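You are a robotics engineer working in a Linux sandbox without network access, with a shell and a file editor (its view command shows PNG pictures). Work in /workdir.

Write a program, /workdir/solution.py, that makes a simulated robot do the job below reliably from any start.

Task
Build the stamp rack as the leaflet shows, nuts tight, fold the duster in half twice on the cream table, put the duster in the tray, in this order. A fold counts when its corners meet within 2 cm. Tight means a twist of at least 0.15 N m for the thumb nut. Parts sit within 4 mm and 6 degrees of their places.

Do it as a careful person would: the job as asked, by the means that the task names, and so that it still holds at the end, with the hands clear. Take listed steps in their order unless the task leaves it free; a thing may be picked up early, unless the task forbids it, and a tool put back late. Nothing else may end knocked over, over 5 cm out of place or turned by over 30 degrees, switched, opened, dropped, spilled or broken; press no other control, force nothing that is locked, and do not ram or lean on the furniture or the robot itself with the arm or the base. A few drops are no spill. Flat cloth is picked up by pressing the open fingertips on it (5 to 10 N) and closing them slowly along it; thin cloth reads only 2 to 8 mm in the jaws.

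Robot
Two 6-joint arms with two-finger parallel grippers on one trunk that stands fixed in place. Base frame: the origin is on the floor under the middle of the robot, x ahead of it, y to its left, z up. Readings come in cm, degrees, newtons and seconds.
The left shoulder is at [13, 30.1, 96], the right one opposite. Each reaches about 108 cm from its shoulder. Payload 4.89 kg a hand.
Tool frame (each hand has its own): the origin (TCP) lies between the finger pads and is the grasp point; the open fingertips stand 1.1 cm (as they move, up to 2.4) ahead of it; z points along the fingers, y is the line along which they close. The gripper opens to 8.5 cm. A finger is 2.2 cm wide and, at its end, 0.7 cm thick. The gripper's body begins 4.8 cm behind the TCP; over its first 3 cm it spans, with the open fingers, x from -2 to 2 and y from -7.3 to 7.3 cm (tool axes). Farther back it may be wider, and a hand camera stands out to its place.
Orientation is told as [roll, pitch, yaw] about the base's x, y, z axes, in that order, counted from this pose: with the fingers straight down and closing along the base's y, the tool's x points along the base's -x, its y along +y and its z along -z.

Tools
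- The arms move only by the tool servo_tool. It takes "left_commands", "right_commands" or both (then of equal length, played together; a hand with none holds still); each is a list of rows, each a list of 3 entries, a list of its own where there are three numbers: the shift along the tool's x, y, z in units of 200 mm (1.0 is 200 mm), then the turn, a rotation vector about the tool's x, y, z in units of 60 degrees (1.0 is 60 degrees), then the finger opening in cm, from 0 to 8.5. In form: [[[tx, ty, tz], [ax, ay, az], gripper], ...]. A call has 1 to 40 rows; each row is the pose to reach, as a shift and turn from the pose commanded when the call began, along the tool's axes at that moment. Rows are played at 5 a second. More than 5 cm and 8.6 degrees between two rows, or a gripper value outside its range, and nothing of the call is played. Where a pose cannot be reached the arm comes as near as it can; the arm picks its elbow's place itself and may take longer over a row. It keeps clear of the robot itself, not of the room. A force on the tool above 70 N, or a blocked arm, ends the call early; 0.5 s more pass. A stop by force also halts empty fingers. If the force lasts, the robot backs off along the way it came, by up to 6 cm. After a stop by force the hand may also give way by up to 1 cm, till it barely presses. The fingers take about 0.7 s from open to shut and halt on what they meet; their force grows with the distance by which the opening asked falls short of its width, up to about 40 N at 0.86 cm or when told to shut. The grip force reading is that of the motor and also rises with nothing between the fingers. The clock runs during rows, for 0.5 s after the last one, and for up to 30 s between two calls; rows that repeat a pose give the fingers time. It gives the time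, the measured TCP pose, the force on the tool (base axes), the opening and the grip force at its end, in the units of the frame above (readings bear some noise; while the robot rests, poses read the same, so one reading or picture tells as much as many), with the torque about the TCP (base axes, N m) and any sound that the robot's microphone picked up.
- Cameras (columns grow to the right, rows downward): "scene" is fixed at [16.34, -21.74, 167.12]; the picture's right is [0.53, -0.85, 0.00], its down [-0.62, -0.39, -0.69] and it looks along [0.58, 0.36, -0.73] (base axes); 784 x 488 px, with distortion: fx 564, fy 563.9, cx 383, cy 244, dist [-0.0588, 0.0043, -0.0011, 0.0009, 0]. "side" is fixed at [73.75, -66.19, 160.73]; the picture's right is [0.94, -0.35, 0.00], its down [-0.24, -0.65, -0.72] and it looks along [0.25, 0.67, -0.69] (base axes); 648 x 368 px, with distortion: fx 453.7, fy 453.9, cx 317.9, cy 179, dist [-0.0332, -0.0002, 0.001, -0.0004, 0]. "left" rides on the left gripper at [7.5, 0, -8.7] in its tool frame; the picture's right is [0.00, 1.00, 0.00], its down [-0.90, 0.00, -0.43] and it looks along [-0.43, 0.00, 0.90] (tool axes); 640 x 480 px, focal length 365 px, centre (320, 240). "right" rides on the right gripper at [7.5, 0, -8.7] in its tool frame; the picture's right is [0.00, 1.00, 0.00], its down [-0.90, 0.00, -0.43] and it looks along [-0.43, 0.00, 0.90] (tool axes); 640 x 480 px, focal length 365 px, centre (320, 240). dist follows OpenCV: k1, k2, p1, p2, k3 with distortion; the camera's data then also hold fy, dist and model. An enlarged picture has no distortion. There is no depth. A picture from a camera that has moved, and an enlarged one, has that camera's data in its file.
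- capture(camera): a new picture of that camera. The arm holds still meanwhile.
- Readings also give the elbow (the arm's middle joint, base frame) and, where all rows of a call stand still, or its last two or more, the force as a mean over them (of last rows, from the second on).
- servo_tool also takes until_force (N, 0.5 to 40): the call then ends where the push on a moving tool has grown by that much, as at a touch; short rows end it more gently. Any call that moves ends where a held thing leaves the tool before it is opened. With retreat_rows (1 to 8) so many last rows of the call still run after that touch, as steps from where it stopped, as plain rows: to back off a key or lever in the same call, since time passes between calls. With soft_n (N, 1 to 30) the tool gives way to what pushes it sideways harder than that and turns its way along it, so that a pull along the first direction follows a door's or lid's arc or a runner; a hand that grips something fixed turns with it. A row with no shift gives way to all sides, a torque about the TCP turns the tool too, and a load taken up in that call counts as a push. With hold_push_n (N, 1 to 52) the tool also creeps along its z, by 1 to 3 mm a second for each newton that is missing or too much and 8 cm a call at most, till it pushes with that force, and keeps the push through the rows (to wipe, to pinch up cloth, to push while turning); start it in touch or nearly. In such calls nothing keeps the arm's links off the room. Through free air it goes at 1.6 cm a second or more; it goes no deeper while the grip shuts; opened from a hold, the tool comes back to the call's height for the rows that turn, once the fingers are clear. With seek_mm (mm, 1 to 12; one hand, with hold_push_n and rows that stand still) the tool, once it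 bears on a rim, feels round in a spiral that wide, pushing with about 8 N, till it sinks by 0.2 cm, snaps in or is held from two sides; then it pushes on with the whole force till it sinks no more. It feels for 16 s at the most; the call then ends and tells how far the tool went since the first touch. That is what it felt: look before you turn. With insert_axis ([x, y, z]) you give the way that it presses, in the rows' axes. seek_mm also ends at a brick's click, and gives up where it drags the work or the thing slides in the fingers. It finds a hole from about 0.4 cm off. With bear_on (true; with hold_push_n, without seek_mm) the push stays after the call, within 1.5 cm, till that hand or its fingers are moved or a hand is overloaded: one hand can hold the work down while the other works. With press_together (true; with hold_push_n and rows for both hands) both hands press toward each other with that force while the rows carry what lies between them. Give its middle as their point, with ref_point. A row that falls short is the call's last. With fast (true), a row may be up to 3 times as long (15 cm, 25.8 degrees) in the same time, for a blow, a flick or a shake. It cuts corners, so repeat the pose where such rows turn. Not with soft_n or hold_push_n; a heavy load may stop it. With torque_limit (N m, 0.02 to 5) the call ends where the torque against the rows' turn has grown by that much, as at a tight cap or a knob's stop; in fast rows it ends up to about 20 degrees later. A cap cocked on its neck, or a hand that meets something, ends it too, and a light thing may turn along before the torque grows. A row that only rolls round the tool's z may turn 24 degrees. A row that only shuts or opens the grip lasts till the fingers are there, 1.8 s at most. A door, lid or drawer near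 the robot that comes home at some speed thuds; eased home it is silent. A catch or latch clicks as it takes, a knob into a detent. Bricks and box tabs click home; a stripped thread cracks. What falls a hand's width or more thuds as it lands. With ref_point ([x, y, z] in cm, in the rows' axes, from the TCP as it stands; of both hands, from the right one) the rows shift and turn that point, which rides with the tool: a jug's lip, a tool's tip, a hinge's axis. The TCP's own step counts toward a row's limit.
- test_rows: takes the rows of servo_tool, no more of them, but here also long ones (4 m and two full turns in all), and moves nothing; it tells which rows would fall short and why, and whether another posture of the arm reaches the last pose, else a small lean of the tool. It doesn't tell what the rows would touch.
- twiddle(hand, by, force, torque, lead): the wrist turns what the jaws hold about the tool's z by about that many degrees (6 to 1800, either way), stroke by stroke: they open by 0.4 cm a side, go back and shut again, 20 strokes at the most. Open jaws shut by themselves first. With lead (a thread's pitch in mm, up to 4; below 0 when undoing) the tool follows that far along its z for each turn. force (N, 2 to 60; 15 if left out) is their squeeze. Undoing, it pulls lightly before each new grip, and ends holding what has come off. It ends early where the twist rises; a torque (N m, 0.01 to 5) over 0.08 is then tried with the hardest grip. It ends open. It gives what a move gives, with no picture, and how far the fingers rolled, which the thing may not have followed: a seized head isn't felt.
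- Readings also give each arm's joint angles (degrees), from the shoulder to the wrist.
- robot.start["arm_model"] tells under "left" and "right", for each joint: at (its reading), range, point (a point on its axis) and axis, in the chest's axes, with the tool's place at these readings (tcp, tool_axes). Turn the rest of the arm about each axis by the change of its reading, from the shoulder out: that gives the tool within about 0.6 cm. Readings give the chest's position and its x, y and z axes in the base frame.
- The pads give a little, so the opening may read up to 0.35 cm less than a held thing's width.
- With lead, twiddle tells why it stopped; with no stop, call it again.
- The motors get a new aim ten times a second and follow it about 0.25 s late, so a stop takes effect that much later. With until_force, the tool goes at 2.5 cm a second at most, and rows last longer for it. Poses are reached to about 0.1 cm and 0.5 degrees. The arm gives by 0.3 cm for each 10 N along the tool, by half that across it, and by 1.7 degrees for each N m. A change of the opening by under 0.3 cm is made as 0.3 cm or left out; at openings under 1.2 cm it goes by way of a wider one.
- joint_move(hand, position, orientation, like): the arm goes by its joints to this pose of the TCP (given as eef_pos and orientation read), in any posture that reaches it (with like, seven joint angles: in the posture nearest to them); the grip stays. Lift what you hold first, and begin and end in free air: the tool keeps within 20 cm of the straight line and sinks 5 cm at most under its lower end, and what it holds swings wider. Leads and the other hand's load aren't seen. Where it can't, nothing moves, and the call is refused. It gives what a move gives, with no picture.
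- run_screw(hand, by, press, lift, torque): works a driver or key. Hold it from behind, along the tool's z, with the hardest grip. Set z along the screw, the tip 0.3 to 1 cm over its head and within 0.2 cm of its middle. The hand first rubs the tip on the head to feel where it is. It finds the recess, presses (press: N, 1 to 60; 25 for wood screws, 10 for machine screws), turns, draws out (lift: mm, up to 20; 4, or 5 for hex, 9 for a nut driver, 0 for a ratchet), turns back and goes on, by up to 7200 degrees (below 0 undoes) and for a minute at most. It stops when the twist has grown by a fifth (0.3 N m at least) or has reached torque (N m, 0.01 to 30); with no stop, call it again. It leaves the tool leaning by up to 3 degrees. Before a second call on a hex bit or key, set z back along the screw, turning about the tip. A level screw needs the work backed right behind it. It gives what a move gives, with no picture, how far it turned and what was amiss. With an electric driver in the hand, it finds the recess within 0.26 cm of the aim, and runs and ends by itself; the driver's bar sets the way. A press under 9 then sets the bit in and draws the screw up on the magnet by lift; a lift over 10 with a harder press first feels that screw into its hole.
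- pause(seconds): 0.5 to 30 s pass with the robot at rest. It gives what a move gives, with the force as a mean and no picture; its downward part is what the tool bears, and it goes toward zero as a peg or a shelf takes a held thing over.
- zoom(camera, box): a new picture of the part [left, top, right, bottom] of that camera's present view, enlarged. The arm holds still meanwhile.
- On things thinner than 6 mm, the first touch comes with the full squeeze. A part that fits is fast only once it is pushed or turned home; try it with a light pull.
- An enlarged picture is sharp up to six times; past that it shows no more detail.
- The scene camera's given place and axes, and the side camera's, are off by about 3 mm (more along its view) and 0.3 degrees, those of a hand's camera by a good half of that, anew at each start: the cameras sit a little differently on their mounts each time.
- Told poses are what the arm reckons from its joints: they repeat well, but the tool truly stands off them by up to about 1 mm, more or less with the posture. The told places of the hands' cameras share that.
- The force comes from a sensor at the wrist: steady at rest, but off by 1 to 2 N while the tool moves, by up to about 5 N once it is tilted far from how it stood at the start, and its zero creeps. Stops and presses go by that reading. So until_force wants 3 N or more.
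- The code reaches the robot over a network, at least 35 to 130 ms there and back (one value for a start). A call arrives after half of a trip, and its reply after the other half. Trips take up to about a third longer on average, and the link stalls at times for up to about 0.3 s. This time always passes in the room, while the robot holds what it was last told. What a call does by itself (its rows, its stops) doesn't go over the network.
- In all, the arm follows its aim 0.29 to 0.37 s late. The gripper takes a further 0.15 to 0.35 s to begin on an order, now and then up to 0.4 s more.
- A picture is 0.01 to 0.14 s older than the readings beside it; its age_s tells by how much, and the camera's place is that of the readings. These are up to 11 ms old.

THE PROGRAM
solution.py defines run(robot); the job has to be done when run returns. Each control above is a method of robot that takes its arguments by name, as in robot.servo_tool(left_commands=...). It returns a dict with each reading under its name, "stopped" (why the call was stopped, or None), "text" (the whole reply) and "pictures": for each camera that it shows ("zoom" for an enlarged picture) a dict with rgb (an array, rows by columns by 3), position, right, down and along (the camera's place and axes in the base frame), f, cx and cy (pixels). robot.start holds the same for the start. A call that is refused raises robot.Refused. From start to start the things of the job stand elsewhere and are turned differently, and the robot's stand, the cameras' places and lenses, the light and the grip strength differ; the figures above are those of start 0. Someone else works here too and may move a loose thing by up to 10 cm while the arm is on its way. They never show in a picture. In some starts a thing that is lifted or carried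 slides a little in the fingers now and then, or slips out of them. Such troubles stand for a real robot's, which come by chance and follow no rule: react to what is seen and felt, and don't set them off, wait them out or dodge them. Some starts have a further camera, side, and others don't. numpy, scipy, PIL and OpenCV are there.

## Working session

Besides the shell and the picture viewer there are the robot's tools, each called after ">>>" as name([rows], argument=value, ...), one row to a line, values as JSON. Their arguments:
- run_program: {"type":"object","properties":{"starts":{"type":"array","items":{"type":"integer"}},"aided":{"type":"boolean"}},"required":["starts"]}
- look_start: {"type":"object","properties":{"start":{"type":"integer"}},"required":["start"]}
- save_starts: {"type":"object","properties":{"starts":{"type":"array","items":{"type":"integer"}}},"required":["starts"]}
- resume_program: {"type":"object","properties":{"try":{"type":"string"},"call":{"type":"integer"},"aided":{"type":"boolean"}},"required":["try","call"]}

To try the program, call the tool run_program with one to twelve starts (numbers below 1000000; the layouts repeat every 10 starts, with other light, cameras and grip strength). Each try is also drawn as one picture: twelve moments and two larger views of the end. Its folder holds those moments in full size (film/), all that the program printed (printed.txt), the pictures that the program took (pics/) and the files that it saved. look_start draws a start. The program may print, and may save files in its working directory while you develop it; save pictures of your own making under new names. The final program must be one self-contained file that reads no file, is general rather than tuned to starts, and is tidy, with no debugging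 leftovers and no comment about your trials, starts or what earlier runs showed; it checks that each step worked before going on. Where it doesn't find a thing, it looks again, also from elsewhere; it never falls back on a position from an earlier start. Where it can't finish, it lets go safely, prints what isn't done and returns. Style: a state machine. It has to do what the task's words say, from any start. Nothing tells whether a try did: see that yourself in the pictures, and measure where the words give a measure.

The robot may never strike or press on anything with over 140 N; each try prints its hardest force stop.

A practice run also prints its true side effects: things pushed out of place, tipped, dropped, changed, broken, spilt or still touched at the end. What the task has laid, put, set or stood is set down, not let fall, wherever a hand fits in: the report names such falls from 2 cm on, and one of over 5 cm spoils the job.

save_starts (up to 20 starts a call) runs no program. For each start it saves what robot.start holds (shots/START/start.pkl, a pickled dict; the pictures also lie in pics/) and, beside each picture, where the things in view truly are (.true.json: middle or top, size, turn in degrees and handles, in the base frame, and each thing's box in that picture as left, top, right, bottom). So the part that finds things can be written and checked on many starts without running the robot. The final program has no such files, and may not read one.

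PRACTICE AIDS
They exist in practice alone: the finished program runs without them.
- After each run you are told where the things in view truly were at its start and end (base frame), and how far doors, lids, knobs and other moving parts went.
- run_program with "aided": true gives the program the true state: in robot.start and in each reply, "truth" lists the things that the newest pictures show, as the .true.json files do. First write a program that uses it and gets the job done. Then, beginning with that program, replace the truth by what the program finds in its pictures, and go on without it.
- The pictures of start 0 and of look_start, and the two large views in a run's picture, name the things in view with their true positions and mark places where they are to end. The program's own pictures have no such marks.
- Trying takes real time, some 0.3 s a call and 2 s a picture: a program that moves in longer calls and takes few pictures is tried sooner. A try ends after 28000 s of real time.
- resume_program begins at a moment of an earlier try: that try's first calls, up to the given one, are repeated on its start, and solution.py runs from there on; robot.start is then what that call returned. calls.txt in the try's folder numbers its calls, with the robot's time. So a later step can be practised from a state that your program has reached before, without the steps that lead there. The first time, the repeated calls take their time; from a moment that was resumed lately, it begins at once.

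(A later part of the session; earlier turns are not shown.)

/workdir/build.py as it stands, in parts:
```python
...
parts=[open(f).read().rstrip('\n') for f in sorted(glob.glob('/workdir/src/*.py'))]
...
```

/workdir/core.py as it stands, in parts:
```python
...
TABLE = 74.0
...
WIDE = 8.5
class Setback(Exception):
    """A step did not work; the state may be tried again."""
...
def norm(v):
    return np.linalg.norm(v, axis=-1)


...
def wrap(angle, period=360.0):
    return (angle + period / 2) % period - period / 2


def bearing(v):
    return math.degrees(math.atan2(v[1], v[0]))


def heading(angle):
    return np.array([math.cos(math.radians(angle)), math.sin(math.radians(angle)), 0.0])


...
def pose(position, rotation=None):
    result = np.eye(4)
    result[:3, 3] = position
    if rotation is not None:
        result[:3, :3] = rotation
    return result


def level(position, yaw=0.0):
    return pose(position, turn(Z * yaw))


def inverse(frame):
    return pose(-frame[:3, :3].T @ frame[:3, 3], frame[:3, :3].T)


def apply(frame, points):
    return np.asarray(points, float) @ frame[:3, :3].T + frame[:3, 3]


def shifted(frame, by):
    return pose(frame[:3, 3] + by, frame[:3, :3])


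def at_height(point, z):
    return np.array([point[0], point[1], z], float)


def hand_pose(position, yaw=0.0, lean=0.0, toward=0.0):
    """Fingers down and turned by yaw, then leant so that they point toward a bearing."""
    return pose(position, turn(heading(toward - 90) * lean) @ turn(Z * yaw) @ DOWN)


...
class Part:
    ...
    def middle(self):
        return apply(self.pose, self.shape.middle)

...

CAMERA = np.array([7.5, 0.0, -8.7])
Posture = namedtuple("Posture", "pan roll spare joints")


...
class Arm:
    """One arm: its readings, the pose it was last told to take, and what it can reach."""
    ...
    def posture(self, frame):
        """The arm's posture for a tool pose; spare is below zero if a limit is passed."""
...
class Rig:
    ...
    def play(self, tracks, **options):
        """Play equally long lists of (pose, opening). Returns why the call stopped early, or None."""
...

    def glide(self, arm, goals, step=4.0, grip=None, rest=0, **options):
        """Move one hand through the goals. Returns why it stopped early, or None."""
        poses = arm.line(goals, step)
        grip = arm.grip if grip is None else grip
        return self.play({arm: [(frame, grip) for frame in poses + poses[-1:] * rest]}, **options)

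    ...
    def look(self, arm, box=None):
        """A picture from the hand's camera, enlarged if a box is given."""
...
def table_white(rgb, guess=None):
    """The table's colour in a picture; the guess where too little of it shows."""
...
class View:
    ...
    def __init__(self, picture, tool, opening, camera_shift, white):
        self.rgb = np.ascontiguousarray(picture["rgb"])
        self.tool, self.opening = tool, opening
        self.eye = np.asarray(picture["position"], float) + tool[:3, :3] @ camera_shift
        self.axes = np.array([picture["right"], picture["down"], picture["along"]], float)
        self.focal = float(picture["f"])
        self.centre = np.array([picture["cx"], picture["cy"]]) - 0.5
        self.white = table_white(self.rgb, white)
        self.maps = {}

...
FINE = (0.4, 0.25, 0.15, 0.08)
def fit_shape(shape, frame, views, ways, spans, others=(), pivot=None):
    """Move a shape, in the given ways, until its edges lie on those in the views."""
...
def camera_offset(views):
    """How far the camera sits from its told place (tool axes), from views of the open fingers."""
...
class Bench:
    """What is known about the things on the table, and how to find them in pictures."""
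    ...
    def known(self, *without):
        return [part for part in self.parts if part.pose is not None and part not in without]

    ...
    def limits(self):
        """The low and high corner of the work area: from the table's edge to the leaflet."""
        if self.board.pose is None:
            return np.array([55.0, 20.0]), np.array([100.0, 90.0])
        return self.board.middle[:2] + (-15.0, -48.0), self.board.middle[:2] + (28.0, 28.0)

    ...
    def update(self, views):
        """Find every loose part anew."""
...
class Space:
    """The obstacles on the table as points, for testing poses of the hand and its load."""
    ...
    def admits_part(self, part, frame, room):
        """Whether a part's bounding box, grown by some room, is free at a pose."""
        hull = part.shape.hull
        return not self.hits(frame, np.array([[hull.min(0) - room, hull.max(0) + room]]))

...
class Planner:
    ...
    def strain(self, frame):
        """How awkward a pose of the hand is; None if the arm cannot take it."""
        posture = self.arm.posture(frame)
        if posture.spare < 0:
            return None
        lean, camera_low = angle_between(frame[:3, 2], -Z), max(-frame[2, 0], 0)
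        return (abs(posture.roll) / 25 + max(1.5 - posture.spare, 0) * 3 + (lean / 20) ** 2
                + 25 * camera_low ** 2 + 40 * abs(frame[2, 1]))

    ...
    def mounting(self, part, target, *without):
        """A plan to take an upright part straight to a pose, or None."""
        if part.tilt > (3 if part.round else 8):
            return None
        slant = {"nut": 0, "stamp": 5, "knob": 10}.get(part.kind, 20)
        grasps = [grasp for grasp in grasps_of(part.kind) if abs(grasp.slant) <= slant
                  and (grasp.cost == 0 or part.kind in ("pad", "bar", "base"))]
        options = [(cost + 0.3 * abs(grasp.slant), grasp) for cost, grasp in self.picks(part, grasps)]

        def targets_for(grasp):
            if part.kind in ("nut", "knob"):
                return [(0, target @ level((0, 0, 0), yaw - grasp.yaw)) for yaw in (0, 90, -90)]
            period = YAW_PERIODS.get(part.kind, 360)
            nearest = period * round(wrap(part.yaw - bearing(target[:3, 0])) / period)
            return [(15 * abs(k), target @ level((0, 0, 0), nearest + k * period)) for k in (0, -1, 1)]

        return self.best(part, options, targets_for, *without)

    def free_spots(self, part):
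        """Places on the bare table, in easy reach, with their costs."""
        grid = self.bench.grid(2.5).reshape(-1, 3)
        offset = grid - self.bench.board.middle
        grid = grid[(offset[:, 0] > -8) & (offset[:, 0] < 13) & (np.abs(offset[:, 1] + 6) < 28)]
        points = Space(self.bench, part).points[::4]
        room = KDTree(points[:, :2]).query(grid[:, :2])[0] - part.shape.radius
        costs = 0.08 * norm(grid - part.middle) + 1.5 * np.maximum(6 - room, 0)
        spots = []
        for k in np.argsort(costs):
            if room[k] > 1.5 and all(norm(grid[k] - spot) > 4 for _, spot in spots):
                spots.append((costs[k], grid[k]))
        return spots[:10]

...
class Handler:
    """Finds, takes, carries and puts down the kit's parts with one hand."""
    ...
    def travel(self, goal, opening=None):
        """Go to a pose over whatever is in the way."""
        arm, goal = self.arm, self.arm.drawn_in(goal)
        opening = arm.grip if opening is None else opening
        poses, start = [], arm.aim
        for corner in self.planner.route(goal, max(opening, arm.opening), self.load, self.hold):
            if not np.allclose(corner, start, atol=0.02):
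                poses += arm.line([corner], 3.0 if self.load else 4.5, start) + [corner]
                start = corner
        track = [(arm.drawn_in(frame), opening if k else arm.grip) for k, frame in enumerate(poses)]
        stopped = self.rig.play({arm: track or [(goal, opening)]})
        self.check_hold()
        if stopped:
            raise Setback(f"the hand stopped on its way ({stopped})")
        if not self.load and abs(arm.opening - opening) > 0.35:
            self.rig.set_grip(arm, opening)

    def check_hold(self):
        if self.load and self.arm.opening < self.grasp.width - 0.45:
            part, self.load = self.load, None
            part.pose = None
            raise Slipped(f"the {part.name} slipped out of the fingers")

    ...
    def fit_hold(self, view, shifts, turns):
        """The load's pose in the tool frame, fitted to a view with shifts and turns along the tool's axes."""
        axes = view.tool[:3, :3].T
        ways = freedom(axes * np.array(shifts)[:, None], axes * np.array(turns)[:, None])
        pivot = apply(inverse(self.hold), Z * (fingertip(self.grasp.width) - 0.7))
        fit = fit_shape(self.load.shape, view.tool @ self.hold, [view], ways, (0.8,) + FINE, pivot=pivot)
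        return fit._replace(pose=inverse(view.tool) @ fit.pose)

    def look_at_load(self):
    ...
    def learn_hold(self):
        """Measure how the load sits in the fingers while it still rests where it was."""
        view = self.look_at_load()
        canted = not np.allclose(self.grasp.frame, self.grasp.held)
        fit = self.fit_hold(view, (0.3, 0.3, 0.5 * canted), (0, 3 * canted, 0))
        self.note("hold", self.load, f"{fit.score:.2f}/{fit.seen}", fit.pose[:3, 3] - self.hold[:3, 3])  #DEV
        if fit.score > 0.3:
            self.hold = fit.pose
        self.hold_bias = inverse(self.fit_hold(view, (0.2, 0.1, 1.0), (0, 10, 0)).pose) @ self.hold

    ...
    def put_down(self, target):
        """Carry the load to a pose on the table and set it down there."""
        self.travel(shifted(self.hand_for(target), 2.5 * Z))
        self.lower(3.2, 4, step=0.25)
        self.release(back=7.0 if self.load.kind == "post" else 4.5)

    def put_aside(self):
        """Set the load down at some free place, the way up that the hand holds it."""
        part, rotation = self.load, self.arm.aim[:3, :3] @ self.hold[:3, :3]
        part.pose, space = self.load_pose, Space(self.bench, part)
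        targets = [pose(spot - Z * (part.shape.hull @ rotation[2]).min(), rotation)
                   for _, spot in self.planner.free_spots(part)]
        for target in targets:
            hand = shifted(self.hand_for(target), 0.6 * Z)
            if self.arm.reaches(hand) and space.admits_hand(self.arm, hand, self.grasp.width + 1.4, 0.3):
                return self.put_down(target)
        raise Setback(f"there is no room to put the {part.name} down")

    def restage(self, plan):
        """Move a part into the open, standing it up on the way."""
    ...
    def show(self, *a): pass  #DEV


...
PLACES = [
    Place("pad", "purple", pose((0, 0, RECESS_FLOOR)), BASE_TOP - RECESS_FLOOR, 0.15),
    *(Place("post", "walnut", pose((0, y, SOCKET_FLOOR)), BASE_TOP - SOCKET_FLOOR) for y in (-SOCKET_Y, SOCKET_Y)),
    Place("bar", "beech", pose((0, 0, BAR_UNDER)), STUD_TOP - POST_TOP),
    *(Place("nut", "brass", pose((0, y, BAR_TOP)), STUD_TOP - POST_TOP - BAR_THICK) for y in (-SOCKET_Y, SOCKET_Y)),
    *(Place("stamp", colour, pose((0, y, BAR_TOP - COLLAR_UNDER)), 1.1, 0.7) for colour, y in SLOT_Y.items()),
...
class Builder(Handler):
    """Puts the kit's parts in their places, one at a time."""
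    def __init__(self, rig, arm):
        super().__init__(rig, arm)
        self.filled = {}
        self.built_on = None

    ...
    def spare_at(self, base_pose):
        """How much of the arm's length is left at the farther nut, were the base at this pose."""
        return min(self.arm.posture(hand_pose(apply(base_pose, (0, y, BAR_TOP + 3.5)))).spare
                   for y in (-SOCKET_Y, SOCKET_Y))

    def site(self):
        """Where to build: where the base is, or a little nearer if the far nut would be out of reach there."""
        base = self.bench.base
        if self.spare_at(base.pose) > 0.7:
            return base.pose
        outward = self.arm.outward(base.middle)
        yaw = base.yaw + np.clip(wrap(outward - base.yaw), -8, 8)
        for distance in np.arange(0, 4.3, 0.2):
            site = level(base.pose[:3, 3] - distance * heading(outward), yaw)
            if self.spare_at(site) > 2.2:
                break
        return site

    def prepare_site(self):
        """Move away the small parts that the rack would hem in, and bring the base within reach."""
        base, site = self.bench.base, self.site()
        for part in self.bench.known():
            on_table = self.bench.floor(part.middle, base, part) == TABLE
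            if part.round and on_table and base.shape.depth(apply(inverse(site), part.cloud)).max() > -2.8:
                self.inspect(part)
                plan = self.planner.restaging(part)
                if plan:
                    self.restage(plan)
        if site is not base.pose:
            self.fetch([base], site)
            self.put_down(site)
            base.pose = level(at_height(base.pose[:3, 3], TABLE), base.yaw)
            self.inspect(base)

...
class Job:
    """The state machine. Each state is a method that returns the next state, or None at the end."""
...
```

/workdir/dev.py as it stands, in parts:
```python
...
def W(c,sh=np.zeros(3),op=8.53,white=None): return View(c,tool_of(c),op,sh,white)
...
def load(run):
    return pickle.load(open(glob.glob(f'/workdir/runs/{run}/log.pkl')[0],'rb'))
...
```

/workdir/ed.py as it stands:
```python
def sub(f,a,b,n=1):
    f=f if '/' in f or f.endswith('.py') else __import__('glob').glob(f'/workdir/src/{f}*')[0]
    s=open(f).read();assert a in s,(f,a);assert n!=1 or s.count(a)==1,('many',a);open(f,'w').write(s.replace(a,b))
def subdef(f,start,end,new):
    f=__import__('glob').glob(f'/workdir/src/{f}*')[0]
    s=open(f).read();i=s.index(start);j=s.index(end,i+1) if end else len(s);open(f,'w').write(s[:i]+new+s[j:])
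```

```bash
cd /workdir && cat dev_log.py dev_a.py build.py ed.py sh.py && ls runs
```

```text
import pickle, traceback, time as _time
np.set_printoptions(suppress=True, precision=2, linewidth=200)
NAMES={'base':'stamp rack base','pad':'small ink pad','post':'rack post','bar':'slotted bar','stamp':'round stamp','nut':'thumb nut','knob':'stamp knob'}
class Stop(BaseException): pass
class Spy:
    def __init__(s, robot): s.r=robot; s.truth=robot.start.get('truth'); s.clock=robot.start.get('clock',0); s.calls=0; s.pics=0; s.log=[]; s.limit=1e9; s.seen=set()
    def __getattr__(s, name):
        f=getattr(s.r,name)
        if name not in ('servo_tool','capture','zoom','pause','joint_move','twiddle'): return f
        def g(**k):
            if s.clock>s.limit: raise Stop()
            o=f(**k); s.calls+=1; s.clock=o.get('clock',s.clock)
            if name in('capture','zoom'): s.truth=o.get('truth'); s.pics+=1
            for l in o['text'].splitlines():
                if 'heard' in l or 'hand out of' in l or 'left the' in l or '70 N' in l or 'block' in l: print(f'  [{s.calls}] !!',l[:200])
            return o
        return g
SPY=None
def _fmt(a): return f'{a:.2f}' if isinstance(a,(float,np.floating)) else str(a)
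def say(*a): print(f'[{SPY.calls} {SPY.clock:.0f}s]',*map(_fmt,a))
def _note(self,label,part,*a): say(label,part.name,*a)
def _err(p):
    T=[t for t in SPY.truth or [] if t['name']==NAMES.get(p.kind)]
    if not T or p.pose is None: return ''
    t=min(T,key=lambda t:norm(p.middle-t['centre']))
    return f"err {p.middle-t['centre']} tilt {p.tilt:.0f}/{t['tilt']}"+('' if p.kind in('nut','knob') else f" yaw {wrap(p.yaw-90-t['yaw']):.1f}")
def _pack(v): return dict(jpg=cv2.imencode('.jpg',v.rgb,[1,96,cv2.IMWRITE_JPEG_SAMPLING_FACTOR,cv2.IMWRITE_JPEG_SAMPLING_FACTOR_444])[1].tobytes(),**{k:getattr(v,k) for k in('tool','opening','eye','axes','focal','centre','white')})
def _show(self,label,views,part=None,*a):
    B=self.bench
    SPY.log.append(dict(label=label,call=SPY.calls,views=[_pack(v) for v in views],poses=[None if p.pose is None else p.pose.copy() for p in B.parts],fitted=[p.fitted for p in B.parts],part=None if part is None else B.parts.index(part),truth=SPY.truth,heaps=B.heaps))
    n=len(SPY.log)-1
    if part is None: say(f'#{n}',label,' '.join(f"{p.name}:{'MISSING' if p.pose is None else f'{p.middle.round(1)}/{p.tilt:.0f}'}" for p in B.parts if not p.fitted))
    else: say(f'#{n}',label,part.name,part.middle,_err(part) or f'tilt {part.tilt:.0f}',*a)
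Handler.note=_note;Handler.show=_show
_run=run
def main(robot): _run(robot)
def run(robot):
    global SPY
    SPY=Spy(robot);t=_time.time()
    try: main(SPY)
    except Stop: print('LIMIT')
    except Exception: traceback.print_exc(file=__import__('sys').stdout)
    pickle.dump(SPY.log,open('log.pkl','wb'))
    print('\n'*3+' '*2400);say('END real',round(_time.time()-t),'pics',SPY.pics)
def main(robot):
    SPY.limit=260;Job.PATIENCE=2;_run(robot)
import glob,sys
final='--final' in sys.argv
parts=[open(f).read().rstrip('\n') for f in sorted(glob.glob('/workdir/src/*.py'))]
core='\n\n\n'.join(parts)+'\n'
open('/workdir/core.py','w').write(core)
if final: core=''.join(l for l in core.splitlines(True) if '#DEV' not in l)
open('/workdir/solution.py','w').write(core+''.join('\n\n'+open(f).read() for f in sys.argv[1:] if not f.startswith('--')))
compile(open('/workdir/solution.py').read(),'solution.py','exec')
def sub(f,a,b,n=1):
    f=f if '/' in f or f.endswith('.py') else __import__('glob').glob(f'/workdir/src/{f}*')[0]
    s=open(f).read();assert a in s,(f,a);assert n!=1 or s.count(a)==1,('many',a);open(f,'w').write(s.replace(a,b))
def subdef(f,start,end,new):
    f=__import__('glob').glob(f'/workdir/src/{f}*')[0]
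    s=open(f).read();i=s.index(start);j=s.index(end,i+1) if end else len(s);open(f,'w').write(s[:i]+new+s[j:])
import sys;sys.path.insert(0,'/workdir')
from dev import *
a=sys.argv[1:];kw={}
if a[0].startswith('-'): kw=dict(cols=int(a[0][1:]),sc=min(1,2.4/int(a[0][1:])));a=a[1:]
sheet([(x.split(':')[0].replace('_','_start'),map(int,x.split(':')[1].split(','))) for x in a],**kw)
002_start0
003_start1
003_start2
003_start3
003_start4
003_start5
003_start6
003_start7
003_start8
003_start9
004_start0
005_start0
006_start2
007_start0
008_start0
009_start0
010_start20
010_start21
010_start24
010_start26
```

```bash
cd /workdir && cat dev.py tmp/t6.py
```

```text
import sys;sys.path.insert(0,'/workdir')
from core import *
import pickle,time,glob
from vis import hs,vs
np.set_printoptions(suppress=True,precision=2,linewidth=170)
def draw(view,items,others=(),sc=1,crop=None,flip=True,gain=1):
    im=np.clip(view.rgb[...,::-1]*float(gain),0,255).astype(np.uint8);x0=y0=0
    if crop is not None:
        P,size,out=crop;c=view.project(P);h=size*view.scale(np.array(P))/2;sc=out/(2*h);x0,y0=c-h
    else: out=None
    M=np.array([[sc,0,-x0*sc],[0,sc,-y0*sc]],float);im=cv2.warpAffine(im,M,(out,out) if out else (int(640*sc),int(480*sc)),flags=cv2.INTER_CUBIC)
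    for shape,fr in items:
        e=visible_edges(shape,fr,view,[o for o in others if o.pose is not fr],True)
        for p,o in zip(e.pixels,e.outline): cv2.circle(im,tuple(((p-(x0,y0))*sc).round().astype(int).tolist()),0 if sc<=1 else 1,(0,255,0) if o else(0,255,255),-1)
    return np.ascontiguousarray(im[::-1,::-1]) if flip else im
CAMAX=np.array([[0,1,0],[-0.903,0,-0.43],[-0.43,0,0.903]]);CAMAX=unit(CAMAX)
def tool_of(c):
    R=np.array([c['right'],c['down'],c['along']]).T@CAMAX;u,_,vt=np.linalg.svd(R);R=u@vt
    return pose(c['position']-R@CAMERA,R)
def W(c,sh=np.zeros(3),op=8.53,white=None): return View(c,tool_of(c),op,sh,white)
def unpack(d):
    v=View.__new__(View);v.__dict__.update({k:x for k,x in d.items() if k!='jpg'});v.rgb=cv2.imdecode(np.frombuffer(d['jpg'],np.uint8),1);v.maps={};return v
def load(run):
    return pickle.load(open(glob.glob(f'/workdir/runs/{run}/log.pkl')[0],'rb'))
def bench_at(e):
    b=Bench();b.heaps=e['heaps']
    for p,f,k in zip(b.parts,e['poses'],e['fitted']): p.pose=None if f is None else f.copy();p.fitted=k
    return b,[unpack(v) for v in e['views']],(None if e['part'] is None else b.parts[e['part']])
ST0=pickle.load(open('/workdir/shots/0/start.pkl','rb'));LEFT=Arm('left',ST0);RIGHT=Arm('right',ST0)
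def sheet(items,cols=4,sc=.6,out='/workdir/tmp/a.png'):
    ims=[]
    for run,ns in items:
        L=load(run)
        for n in ns:
            b,views,part=bench_at(L[n])
            for v in views:
                im=draw(v,[(p.shape,p.pose) for p in ([part] if part else b.known())],b.known(),sc=1.01)
                im=cv2.resize(im,None,fx=sc,fy=sc,interpolation=cv2.INTER_AREA);cv2.putText(im,f"{run[-3:]} #{n} {L[n]['label']}",(2,12),0,.45,(0,0,255));ims.append(im)
    cv2.imwrite(out,vs([hs(ims[i:i+cols]) for i in range(0,len(ims),cols)]))
from dev import *
import json
NAMES={'base':'stamp rack base','pad':'small ink pad','post':'rack post','bar':'slotted bar','stamp':'round stamp','nut':'thumb nut','knob':'stamp knob'}
def desc(plan):
    f=plan.part.pose@plan.grasp.frame;g=plan.target@plan.grasp.held
    return f"{plan.part.name[:5]}(w{plan.grasp.width} r{arm.posture(f).roll:.0f}>{arm.posture(g).roll:.0f} L{angle_between(f[:3,2],-Z):.0f}>{angle_between(g[:3,2],-Z):.0f} c{plan.cost:.0f})"
for s in map(int,sys.argv[1:]):
    lg=pickle.load(open(f'runs/003_start{s}/log.pkl','rb'));P=[o['pictures']['left'] for o in lg]
    T=[t for o in lg for t in o['truth']]
    sh=camera_offset([W(P[1])])[0];wh=table_white(P[3]['rgb']);views=[W(c,sh,white=wh) for c in P[1:]]
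    b=Bench();b.update(views)
    for p in b.parts[1:]:
        tr=min((t for t in T if t['name']==NAMES[p.kind]),key=lambda t:norm(p.middle-t['centre']))
        if p.round and tr['tilt']==0: p.pose=level([*tr['centre'][:2],tr['foot_top_z'][0]],tr['yaw']+90)
        elif p.round and p.tilt<170:
            a=unit(cross(Z,p.pose[:3,2]));p.pose[:3,:2]=np.c_[cross(a,p.pose[:3,2]),a]
    arm=Arm('left',pickle.load(open(f'shots/{s}/start.pkl','rb')));pl=Planner(b,arm);out=f'== {s}: ';tm=0
    B=Builder(None,arm);B.bench=b
    steps=[(p,None) for p in PLACES]
    if B.spare_at(b.base.pose)<=.9:
        base=b.base;outward=arm.outward(base.middle);yaw=base.yaw+np.clip(wrap(outward-base.yaw),-8,8)
        for d in np.arange(0,4.3,.2):
            target=level(base.pose[:3,3]-d*heading(outward),yaw)
            if B.spare_at(target)>2.2: break
        steps.insert(0,(Place('base','walnut',None,0),target));out+=f'pull {d:.1f} {B.spare_at(target):.1f} '
    for place,target in steps:
        if target is None: target=shifted(b.base.pose@place.frame,Z*place.drop)
        t=time.time()
        parts=[p for p in b.parts if (p.kind,p.colour)==place[:2] and not p.fitted]
        plans=[(pl.mounting(p,target),p) for p in parts];part=min(plans,key=lambda e:e[0].cost if e[0] else 999+e[1].tilt)[1]
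        for k in range(3):
            plan,direct=pl.next_move(part,target)
            if not plan: out+=f' NOPLAN {part.name} ';break
            if not direct or plan.cost>14: out+=('' if direct else '\n   R:')+desc(plan)+(' ' if direct else f'{plan.target[:3,3].round(1)} t{plan.part.tilt:.0f}>{angle_between(plan.target[:3,2],Z):.0f} ')
            plan.part.pose=plan.target
            if direct: break
            p=plan.part
            if p.tilt>10:
                d=unit(at_height(p.pose[:3,2],0));R=turn(Z*bearing(d))@turn(Y*69);p.pose=pose(at_height(p.pose[:3,3],74-(p.shape.hull@R[2]).min()),R)
            else: p.pose[2,3]=74
        part.fitted=part.kind!='base';part.pose=shifted(target,-Z*place.drop);tm=max(tm,time.time()-t)
    print(out,f'tmax {tm:.1f}')
```

View /workdir/start0/pics/000_scene.png

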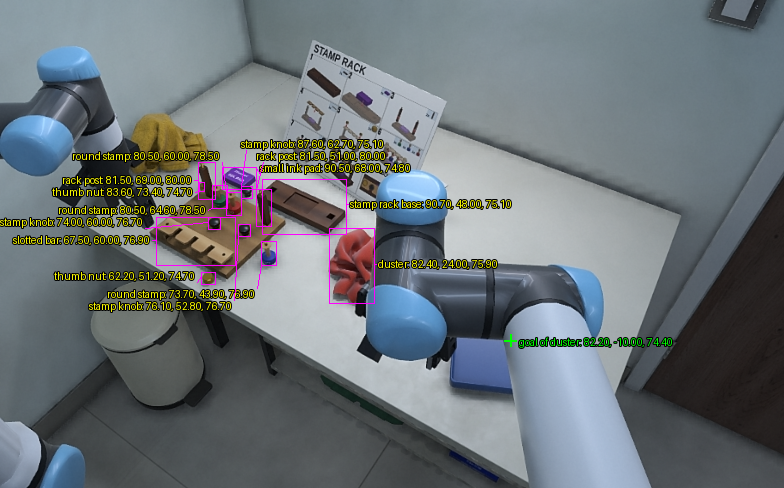

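```bash
cd /workdir && grep -v '^\s*$' runs/010_start20/printed.txt | cut -c1-170 | sed -n 2,200p | grep -v 'confirm\|hover' | head -90
```

```text
[17 14s] take pad yaw 90 slant 0 w 4.6 op 6.8 cost 6 [90.73 47.9  75.75]
[22 29s] grip pad 4.58 [-0.   -0.02  0.02] [-0.6  0.3  0.8]
[23 29s] hold pad 0.79/59 [ 0.01 -0.13  0.  ]
[26 33s] watch pad 0.92/60 [ 0.04 -0.02 -0.07] [0.   0.36 0.  ]
[26 33s] #2 held pad [90.78 47.94 81.09] err [ 0.18 -0.06 -0.01] tilt 0/0 yaw -0.1
[27 33s] sight base 0.57/48 [0.11 0.11 0.  ]
[27 33s] #3 sight base [90.85 48.01 75.1 ] err [0.25 0.01 0.  ] tilt 0/0 yaw -0.3
[32 43s] corner pad rim -0.13 h 0.03 [-0.2 -1.3  1.7] 0.00
[37 48s] #4 fitted pad [90.72 48.18 76.42] err [ 0.22 -0.02  0.02] tilt 0/0 yaw -0.2
[37 48s] take post yaw 0 slant 0 w 1.6 op 3.8 cost 1 [90.81 39.21 74.6 ]
[42 59s] grip post 1.61 [ 0.03 -0.04  0.  ] [-0.2  0.3  1.1]
[43 59s] hold post 0.44/69 [ 0.06  0.04 -0.  ]
[46 63s] watch post 0.66/69 [ 0.14 -0.04  0.11] [-0.    1.74  0.  ]
[46 63s] #6 held post [90.76 39.16 85.69] err [-0.04 -0.04 -0.11] tilt 2/0 yaw -0.3
[47 63s] sight base 0.67/18 [-0.28  0.02  0.  ]
[47 63s] #7 sight base [90.57 48.03 75.1 ] err [-0.03 -0.07  0.  ] tilt 0/0 yaw -0.3
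[52 74s] corner post rim -0.28 h -0.12 [-1.1  0.6  9.7] 0.44
[57 81s] #8 fitted post [90.42 39.38 80.2 ] err [-0.08 -0.02 -0.  ] tilt 0/0 yaw 1.7
[57 81s] take post yaw 0 slant 0 w 1.6 op 3.8 cost 2 [90.61 56.83 74.6 ]
[62 91s] grip post 1.61 [-0.08  0.04 -0.02] [0.1 0.4 0.3]
[63 91s] hold post 0.44/66 [ 0.02 -0.01  0.  ]
[66 95s] watch post 0.63/66 [0.29 0.03 0.17] [ 0.    2.72 -0.  ]
[66 95s] #10 held post [90.52 56.81 85.57] err [-0.18  0.01 -0.13] tilt 3/0 yaw -0.3
[67 95s] sight base 0.68/19 [-0.03  0.07  0.  ]
[67 95s] #11 sight base [90.54 48.11 75.1 ] err [ 0.04 -0.09  0.  ] tilt 0/0 yaw 0.7
[72 107s] corner post rim -0.36 h -0.16 [-1.6 -0.5  8.2] 0.34
[77 113s] #12 fitted post [90.61 57.01 80.2 ] err [ 0.01 -0.09 -0.  ] tilt 0/0 yaw 1.6
[77 113s] take bar yaw 90 slant 0 w 4.0 op 6.2 cost 5 [90.54 48.11 84.4 ]
[82 124s] grip bar 3.99 [-0.02 -0.03  0.01] [-0.2  0.1  0.4]
[83 124s] hold bar 0.67/75 [ 0.03 -0.17 -0.  ]
[86 128s] watch bar 0.83/75 [-0.03  0.06 -0.06] [-0.   -0.04  0.  ]
[86 128s] #14 held bar [90.41 48.08 90.  ] err [ 0.21 -0.02 -0.  ] tilt 0/0 yaw -0.1
[88 130s] sight post 0.76/74 [0.19 0.09 0.  ]
[88 130s] #15 sight post [90.6  39.47 80.2 ] err [ 0.1  -0.03 -0.  ] tilt 0/0 yaw 1.7
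[90 132s] sight post 0.78/75 [0.18 0.07 0.  ]
[90 132s] #16 sight post [90.79 57.07 80.2 ] err [ 0.19 -0.03 -0.  ] tilt 0/0 yaw 1.6
[90 132s] studs bar 17.61
[92 134s] watch bar 0.84/76 [0.   0.02 0.  ] [-0.    0.03 -0.  ]
[92 134s] #17 held bar [90.52 48.29 87.65] err [ 0.22 -0.01  0.05] tilt 0/0 yaw 0.4
[98 144s] peck bar [0. 0. 0.] -0.01/1.40 [-0.03  0.01]
[102 148s] #18 fitted bar [90.47 48.28 84.7 ] err [ 0.17 -0.02  0.  ] tilt 0/0 yaw 0.3
[106 154s] #19 inspect nut [62.19 51.12 74.7 ] err [-0.01 -0.08  0.  ] tilt 0/0
[106 154s] take nut yaw 0 slant 0 w 2.45 op 4.7 cost 1 [90.5  39.31 85.  ]
[108 156s] #20 gone nut [62.19 51.12 74.7 ] err [ 1.19 -2.88  0.  ] tilt 0/0
assemble: the nut is no longer where it was
[117 166s] #21 survey board:[74.6 59.9 75.3]/0 base:[90.5 48.1 75.1]/0 red stamp:[80.5 59.9 78.5]/0 blue stamp:[73.7 43.8 76.9]/0 green stamp:[80.5 64.5 78.5]/0 knob:[87.
[121 171s] #22 inspect nut [61.05 53.93 74.7 ] err [ 0.05 -0.07  0.  ] tilt 0/0
[121 171s] take nut yaw 30 slant 0 w 2.45 op 4.7 cost 0 [90.5  39.31 85.  ]
[126 179s] grip nut 2.45 [ 0.01 -0.05 -0.02] [-0.3  0.4  1.2]
[127 179s] hold nut 0.77/23 [ 0.01 -0.02  0.  ]
[130 184s] watch nut 0.54/22 [0.03 0.01 0.04] [-0.    0.17 -0.  ]
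[130 184s] #24 held nut [90.47 39.37 90.45] err [-0.03 -0.03  0.05] tilt 0/0
[131 184s] sight post 0.55/17 [-0.18 -0.05  0.  ]
[131 184s] #25 sight post [90.42 39.42 80.2 ] err [-0.08 -0.08 -0.  ] tilt 0/0 yaw 1.7
[137 193s] peck nut [0. 0. 0.] 0.60/0.81 [0.01 0.01]
[138 195s] stroke nut 148 [90.46 39.44 88.27] [ 0.9 -1.1  0.6] 0.03 False
[140 204s] stroke nut 458 [90.43 39.45 88.17] [-0.4 -0.2  1. ] 0.03 False
[142 213s] stroke nut 768 [90.45 39.47 88.11] [-0.4  0.   0.8] 0.03 False
[144 222s] stroke nut 1078 [90.43 39.47 87.99] [-0.5  0.1  0.1] 0.03 False
[146 231s] stroke nut 1388 [90.41 39.48 87.92] [-1.5 -0.6  1.7] 0.02 False
[148 240s] stroke nut 1698 [90.43 39.46 87.81] [-0.7 -0.5  0.2] 0.01 False
[150 249s] stroke nut 2008 [90.41 39.44 87.73] [-0.6 -0.1  0.2] 0.04 False
[152 257s] stroke nut 2175 [90.43 39.48 87.67] [0.4 0.3 0.4] -0.11 True
[153 265s] tight nut 2175 [90.44 39.44 87.62] -26.18 stopped in row 22 (left hand): the torque grew by the amount asked; th
LIMIT
[153 265s] END real 292 pics 46
```

```bash
cd /workdir && export PYTHONPATH=$PYTHONPATH:/workdir && cat > tmp/e1.py <<'EOF'
from ed import *
sub('30','self.eye = np.asarray(picture["position"], float) + tool[:3, :3] @ camera_shift','self.eye = apply(tool, CAMERA + camera_shift)')
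sub('60','''        fit = fit_shape(self.load.shape, view.tool @ self.hold, [view], ways, (0.8,) + FINE, pivot=pivot)
''','''        fit = fit_shape(self.load.shape, view.tool @ self.hold, [view], ways, (0.8,) + FINE,
                        self.bench.known(self.load), pivot)
''')
sub('60','''        self.hold_bias = inverse(''','''        self.load.pose = self.load_pose; self.show("taken", [view], self.load)  #DEV
        self.hold_bias = inverse(''')
sub('60','''        stopped = self.rig.play({arm: track or [(goal, opening)]})
        self.check_hold()
        if stopped:
            raise Setback(f"the hand stopped on its way ({stopped})")
''','''        try:
            self.rig.follow({arm: track or [(goal, opening)]})
        finally:
            self.check_hold()
''')
sub('20','''    def glide(self, arm, goals''','''    def follow(self, tracks):
        """Play tracks through free air. If anything stops them, go back a little; that is a setback."""
        ways = {arm: [arm.aim] + [frame for frame, _ in track] for arm, track in tracks.items()}
        stopped = self.play(tracks)
        if stopped:
            for arm, way in ways.items():
                reached = np.argmin([norm(apply(frame, LANDMARKS) - apply(arm.pose, LANDMARKS)).sum() for frame in way])
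                self.glide(arm, way[max(reached - 2, 0):reached + 1][::-1])
            raise Setback(f"the hand stopped on its way ({stopped})")

    def glide(self, arm, goals''')
sub('20','''CAMERA = np.array([7.5, 0.0, -8.7])
''','''CAMERA = np.array([7.5, 0.0, -8.7])
LANDMARKS = np.array([(0, 0, 0), (0, 0, -20), CAMERA])
''')
subdef('70','    def site(self):','    def prepare_site','''    def site(self):
        """Where to build: where the base is, or a little nearer if the far nut would be out of reach there."""
        base = self.bench.base
        if self.spare_at(base.pose) > 0.7 and base.tilt < 3:
            return base.pose
        if self.home is None or norm(self.home[:3, 3] - base.pose[:3, 3]) > 5:
            self.home = level(at_height(base.pose[:3, 3], TABLE), base.yaw)
        space = Space(self.bench, *(part for part in self.bench.parts if part.round or part is base))
        outward, options = self.arm.outward(base.middle), [(self.spare_at(self.home), self.home)]
        for distance, aside, yaw in itertools.product(np.arange(0.6, 4.3, 0.6), range(-60, 61, 20), range(-8, 9, 4)):
            site = shifted(self.home @ level((0, 0, 0), yaw), -distance * heading(outward + aside))
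            if space.admits_part(base, site, 0.8):
                options.append((min(self.spare_at(site), 2.2) - 0.1 * distance - 0.02 * abs(yaw), site))
        return max(options, key=lambda option: option[0])[1]

''')
sub('70','self.built_on = None','self.home = self.built_on = None')
sub('70','''        if site is not base.pose:
''','''        if norm(apply(site, base.shape.hull) - apply(base.pose, base.shape.hull)).max() > 0.5:
''')
sub('50','if part.tilt > (3 if part.round else 8):','if part.tilt > (3 if part.round else 25 if part is self.bench.base else 8):')
sub('50','''        if posture.spare < 0:
            return None
''','''        if posture.spare < 0 or posture.joints[:, 1].max() > self.bench.limits[1][1] + 8:
            return None
        sideways = frame[:3, 2] @ heading(posture.pan + 90)
''')
sub('50','+ 25 * camera_low ** 2 +','+ 25 * camera_low ** 2 + 12 * sideways ** 2 +')
sub('50','+ 1.5 * np.maximum(6 - room, 0)','+ 1.5 * np.maximum(6 - room, 0) + 0.04 * (grid - part.middle)[:, 1]')
sub('60','''                return self.put_down(target)
''','''                self.put_down(target)
                part.pose = None
                return
''')
EOF
python3 tmp/e1.py && cat > dev_log.py <<'EOF'
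import pickle, traceback, time as _time, builtins as _bi
np.set_printoptions(suppress=True, precision=2, linewidth=200)
NAMES={'base':'stamp rack base','pad':'small ink pad','post':'rack post','bar':'slotted bar','stamp':'round stamp','nut':'thumb nut','knob':'stamp knob'}
class Stop(BaseException): pass
_TXT=[];_BRIEF=[]
class Spy:
    def __init__(s, robot): s.r=robot; s.truth=robot.start.get('truth'); s.clock=robot.start.get('clock',0); s.calls=0; s.pics=0; s.log=[]; s.limit=1e9; s.wall=1e9; s.t0=_time.time()
    def __getattr__(s, name):
        f=getattr(s.r,name)
        if name not in ('servo_tool','capture','zoom','pause','joint_move','twiddle'): return f
        def g(**k):
            if s.clock>s.limit or _time.time()-s.t0>s.wall: raise Stop()
            o=f(**k); s.calls+=1; s.clock=o.get('clock',s.clock)
            if name in('capture','zoom'): s.truth=o.get('truth'); s.pics+=1
            for l in o['text'].splitlines():
                if 'heard' in l or 'hand out of' in l or 'left the' in l or '70 N' in l or 'block' in l: say('!!',l[:200])
            return o
        return g
SPY=None
def _fmt(a): return f'{a:.2f}' if isinstance(a,(float,np.floating)) else str(a)
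def say(*a): _TXT.append(' '.join([f'[{SPY.calls} {SPY.clock:.0f}s]',*map(_fmt,a)]))
def print(*a): say('>>',*a);_BRIEF.append(_TXT[-1][:110])
def _note(self,label,part,*a): say(label,getattr(part,'name',part),*a)
def _err(p):
    T=[t for t in SPY.truth or [] if t['name']==NAMES.get(p.kind)]
    if not T or p.pose is None: return ''
    t=min(T,key=lambda t:norm(p.middle-t['centre']))
    return f"err {p.middle-t['centre']} tilt {p.tilt:.0f}/{t['tilt']}"+('' if p.kind in('nut','knob') else f" yaw {wrap(p.yaw-90-t['yaw']):.1f}")
def _pack(v): return dict(jpg=cv2.imencode('.jpg',v.rgb,[1,96,cv2.IMWRITE_JPEG_SAMPLING_FACTOR,cv2.IMWRITE_JPEG_SAMPLING_FACTOR_444])[1].tobytes(),**{k:getattr(v,k) for k in('tool','opening','eye','axes','focal','centre','white')})
def _show(self,label,views,part=None,*a):
    B=self.bench
    SPY.log.append(dict(label=label,call=SPY.calls,views=[_pack(v) for v in views],poses=[None if p.pose is None else p.pose.copy() for p in B.parts],fitted=[p.fitted for p in B.parts],part=None if part is None else B.parts.index(part),truth=SPY.truth,heaps=B.heaps))
    n=len(SPY.log)-1
    if part is None: say(f'#{n}',label,' '.join(f"{p.name}:{'MISSING' if p.pose is None else f'{p.middle.round(1)}/{p.tilt:.0f}'}" for p in B.parts if not p.fitted))
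    else: say(f'#{n}',label,part.name,part.middle,_err(part) or f'tilt {part.tilt:.0f}',*a)
Handler.note=_note;Handler.show=_show
_run=run
def main(robot): _run(robot)
def run(robot):
    global SPY
    SPY=Spy(robot)
    try: main(SPY)
    except Stop: print('LIMIT')
    except Exception: _TXT.append(traceback.format_exc());_BRIEF.append(_TXT[-1][-400:])
    pickle.dump(SPY.log,open('log.pkl','wb'))
    print('END real',round(_time.time()-SPY.t0),'pics',SPY.pics)
    open('log.txt','w').write('\n'.join(_TXT)+'\n')
    _bi.print('\n'.join(_BRIEF[-12:]))
EOF
cat > dev_a.py <<'EOF'
def main(robot):
    SPY.limit=1100;SPY.wall=1500;Job.PATIENCE=3
    job=Job(robot);job.run();b=job.builder
    if len(b.filled)==len(PLACES):
        views=[]
        for p in ((-17,7,20),(-17,-7,20),(-6,0,22)):
            b.travel(hand_pose(apply(b.bench.base.pose,p)),WIDE);views.append(b.rig.look(b.arm))
        b.show('final',views)
EOF
python3 build.py dev_log.py dev_a.py && cat > tmp/t7.py <<'EOF'
from dev import *
for s in (1,3,4,8):
    lg=pickle.load(open(f'runs/003_start{s}/log.pkl','rb'));P=[o['pictures']['left'] for o in lg]
    sh=camera_offset([W(P[1])])[0];wh=table_white(P[3]['rgb']);views=[W(c,sh,white=wh) for c in P[1:]]
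    b=Bench();b.update(views)
    B=Builder(None,Arm('left',pickle.load(open(f'shots/{s}/start.pkl','rb'))));B.bench=b;t=time.time();site=B.site()
    print(s,b.base.pose[:3,3],round(b.base.yaw,1),round(B.spare_at(b.base.pose),2),'->',site[:3,3],round(bearing(site[:3,0]),1),round(B.spare_at(site),2),round(time.time()-t,2))
EOF
python3 tmp/t7.py; python3 tmp/t6.py 1 2 3 4 5 6 7 8 9 | cut -c1-220
```

```text
1 [95.25 47.19 74.  ] 0.1 0.14 -> [93.91 44.51 74.  ] 0.1 1.84 0.05
3 [98.9  39.46 74.  ] -7.3 -3.72 -> [94.71 39.57 74.  ] -3.3 1.02 0.06
4 [95.46 41.47 74.  ] -3.4 0.12 -> [93.66 41.48 74.  ] 0.6 2.21 0.05
8 [94.57 53.07 74.  ] -0.0 -0.32 -> [91.65 53.74 74.  ] -0.0 2.35 0.05
== 1: pull 1.6 2.2 base(w7.0 r83>86 L0>0 c19) pad(w4.6 r84>77 L12>10 c53) red s(w2.2 r26>33 L0>0 c17)  tmax 0.6
== 2: pad(w7.2 r146>171 L5>5 c23) 
   R:nut(w2.45 r-133>-10 L23>65 c36)[66.9 29.5 74.5] t88>0 
   R:blue (w5.8 r-12>-0 L9>5 c16)[81.9 32.  75.6] t98>90 
   R:blue (w2.2 r98>-0 L19>50 c22)[71.9 29.5 74. ] t69>0  tmax 0.3
== 3: pull 4.2 1.3 base(w7.0 r78>84 L4>0 c22) pad(w4.6 r69>84 L5>5 c21) 
   R:nut(w2.45 r6>5 L10>10 c14)[77.2 22.2 74. ] t0>0 
   R:nut(w2.45 r65>-40 L30>65 c59)[72.2 17.2 74.9] t95>0  tmax 0.5
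== 4: pull 1.8 2.4 base(w7.0 r83>86 L0>0 c29) 
   R:blue (w2.2 r82>16 L17>60 c48)[71.7 17.1 74. ] t70>0 pad(w7.2 r166>-9 L5>5 c32) red s(w2.2 r30>33 L0>0 c18) 
   R:knob(w2.6 r-99>2 L20>50 c22)[71.7 24.6 74.1] t70>0  NOPLAN knob  tmax 4.1
== 5: 
   R:blue (w3.2 r37>5 L19>10 c30)[79.6 22.1 75.6] t89>90 
   R:blue (w3.2 r4>7 L29>40 c26)[82.1 19.6 74.1] t69>0 
   R:knob(w2.6 r-102>-12 L30>60 c45)[69.6 29.6 75.7] t180>90 
   R:knob(w2.6 r-35>2 L19>50 c18)[69.6 24.6 74.1] t69>0  tmax 0.5
== 6: 
   R:knob(w2.6 r139>-21 L5>65 c36)[67.1 24.5 74. ] t70>0  tmax 0.2
== 7: 
   R:nut(w2.45 r22>-3 L10>10 c5)[72.2 31.9 74. ] t0>0  tmax 0.2
== 8: pull 1.6 2.3 
   R:nut(w2.45 r-6>-6 L10>10 c5)[84.5 37.  74. ] t0>0 
   R:knob(w2.6 r-6>-16 L30>60 c40)[72.  39.5 75.7] t180>90 
   R:knob(w2.6 r-44>-3 L19>50 c19)[72.  34.5 74.1] t69>0  tmax 0.4
== 9: pull 0.2 2.2 
   R:knob(w2.6 r-0>-5 L20>20 c11)[79.5 34.5 74. ] t0>0  tmax 0.2
```

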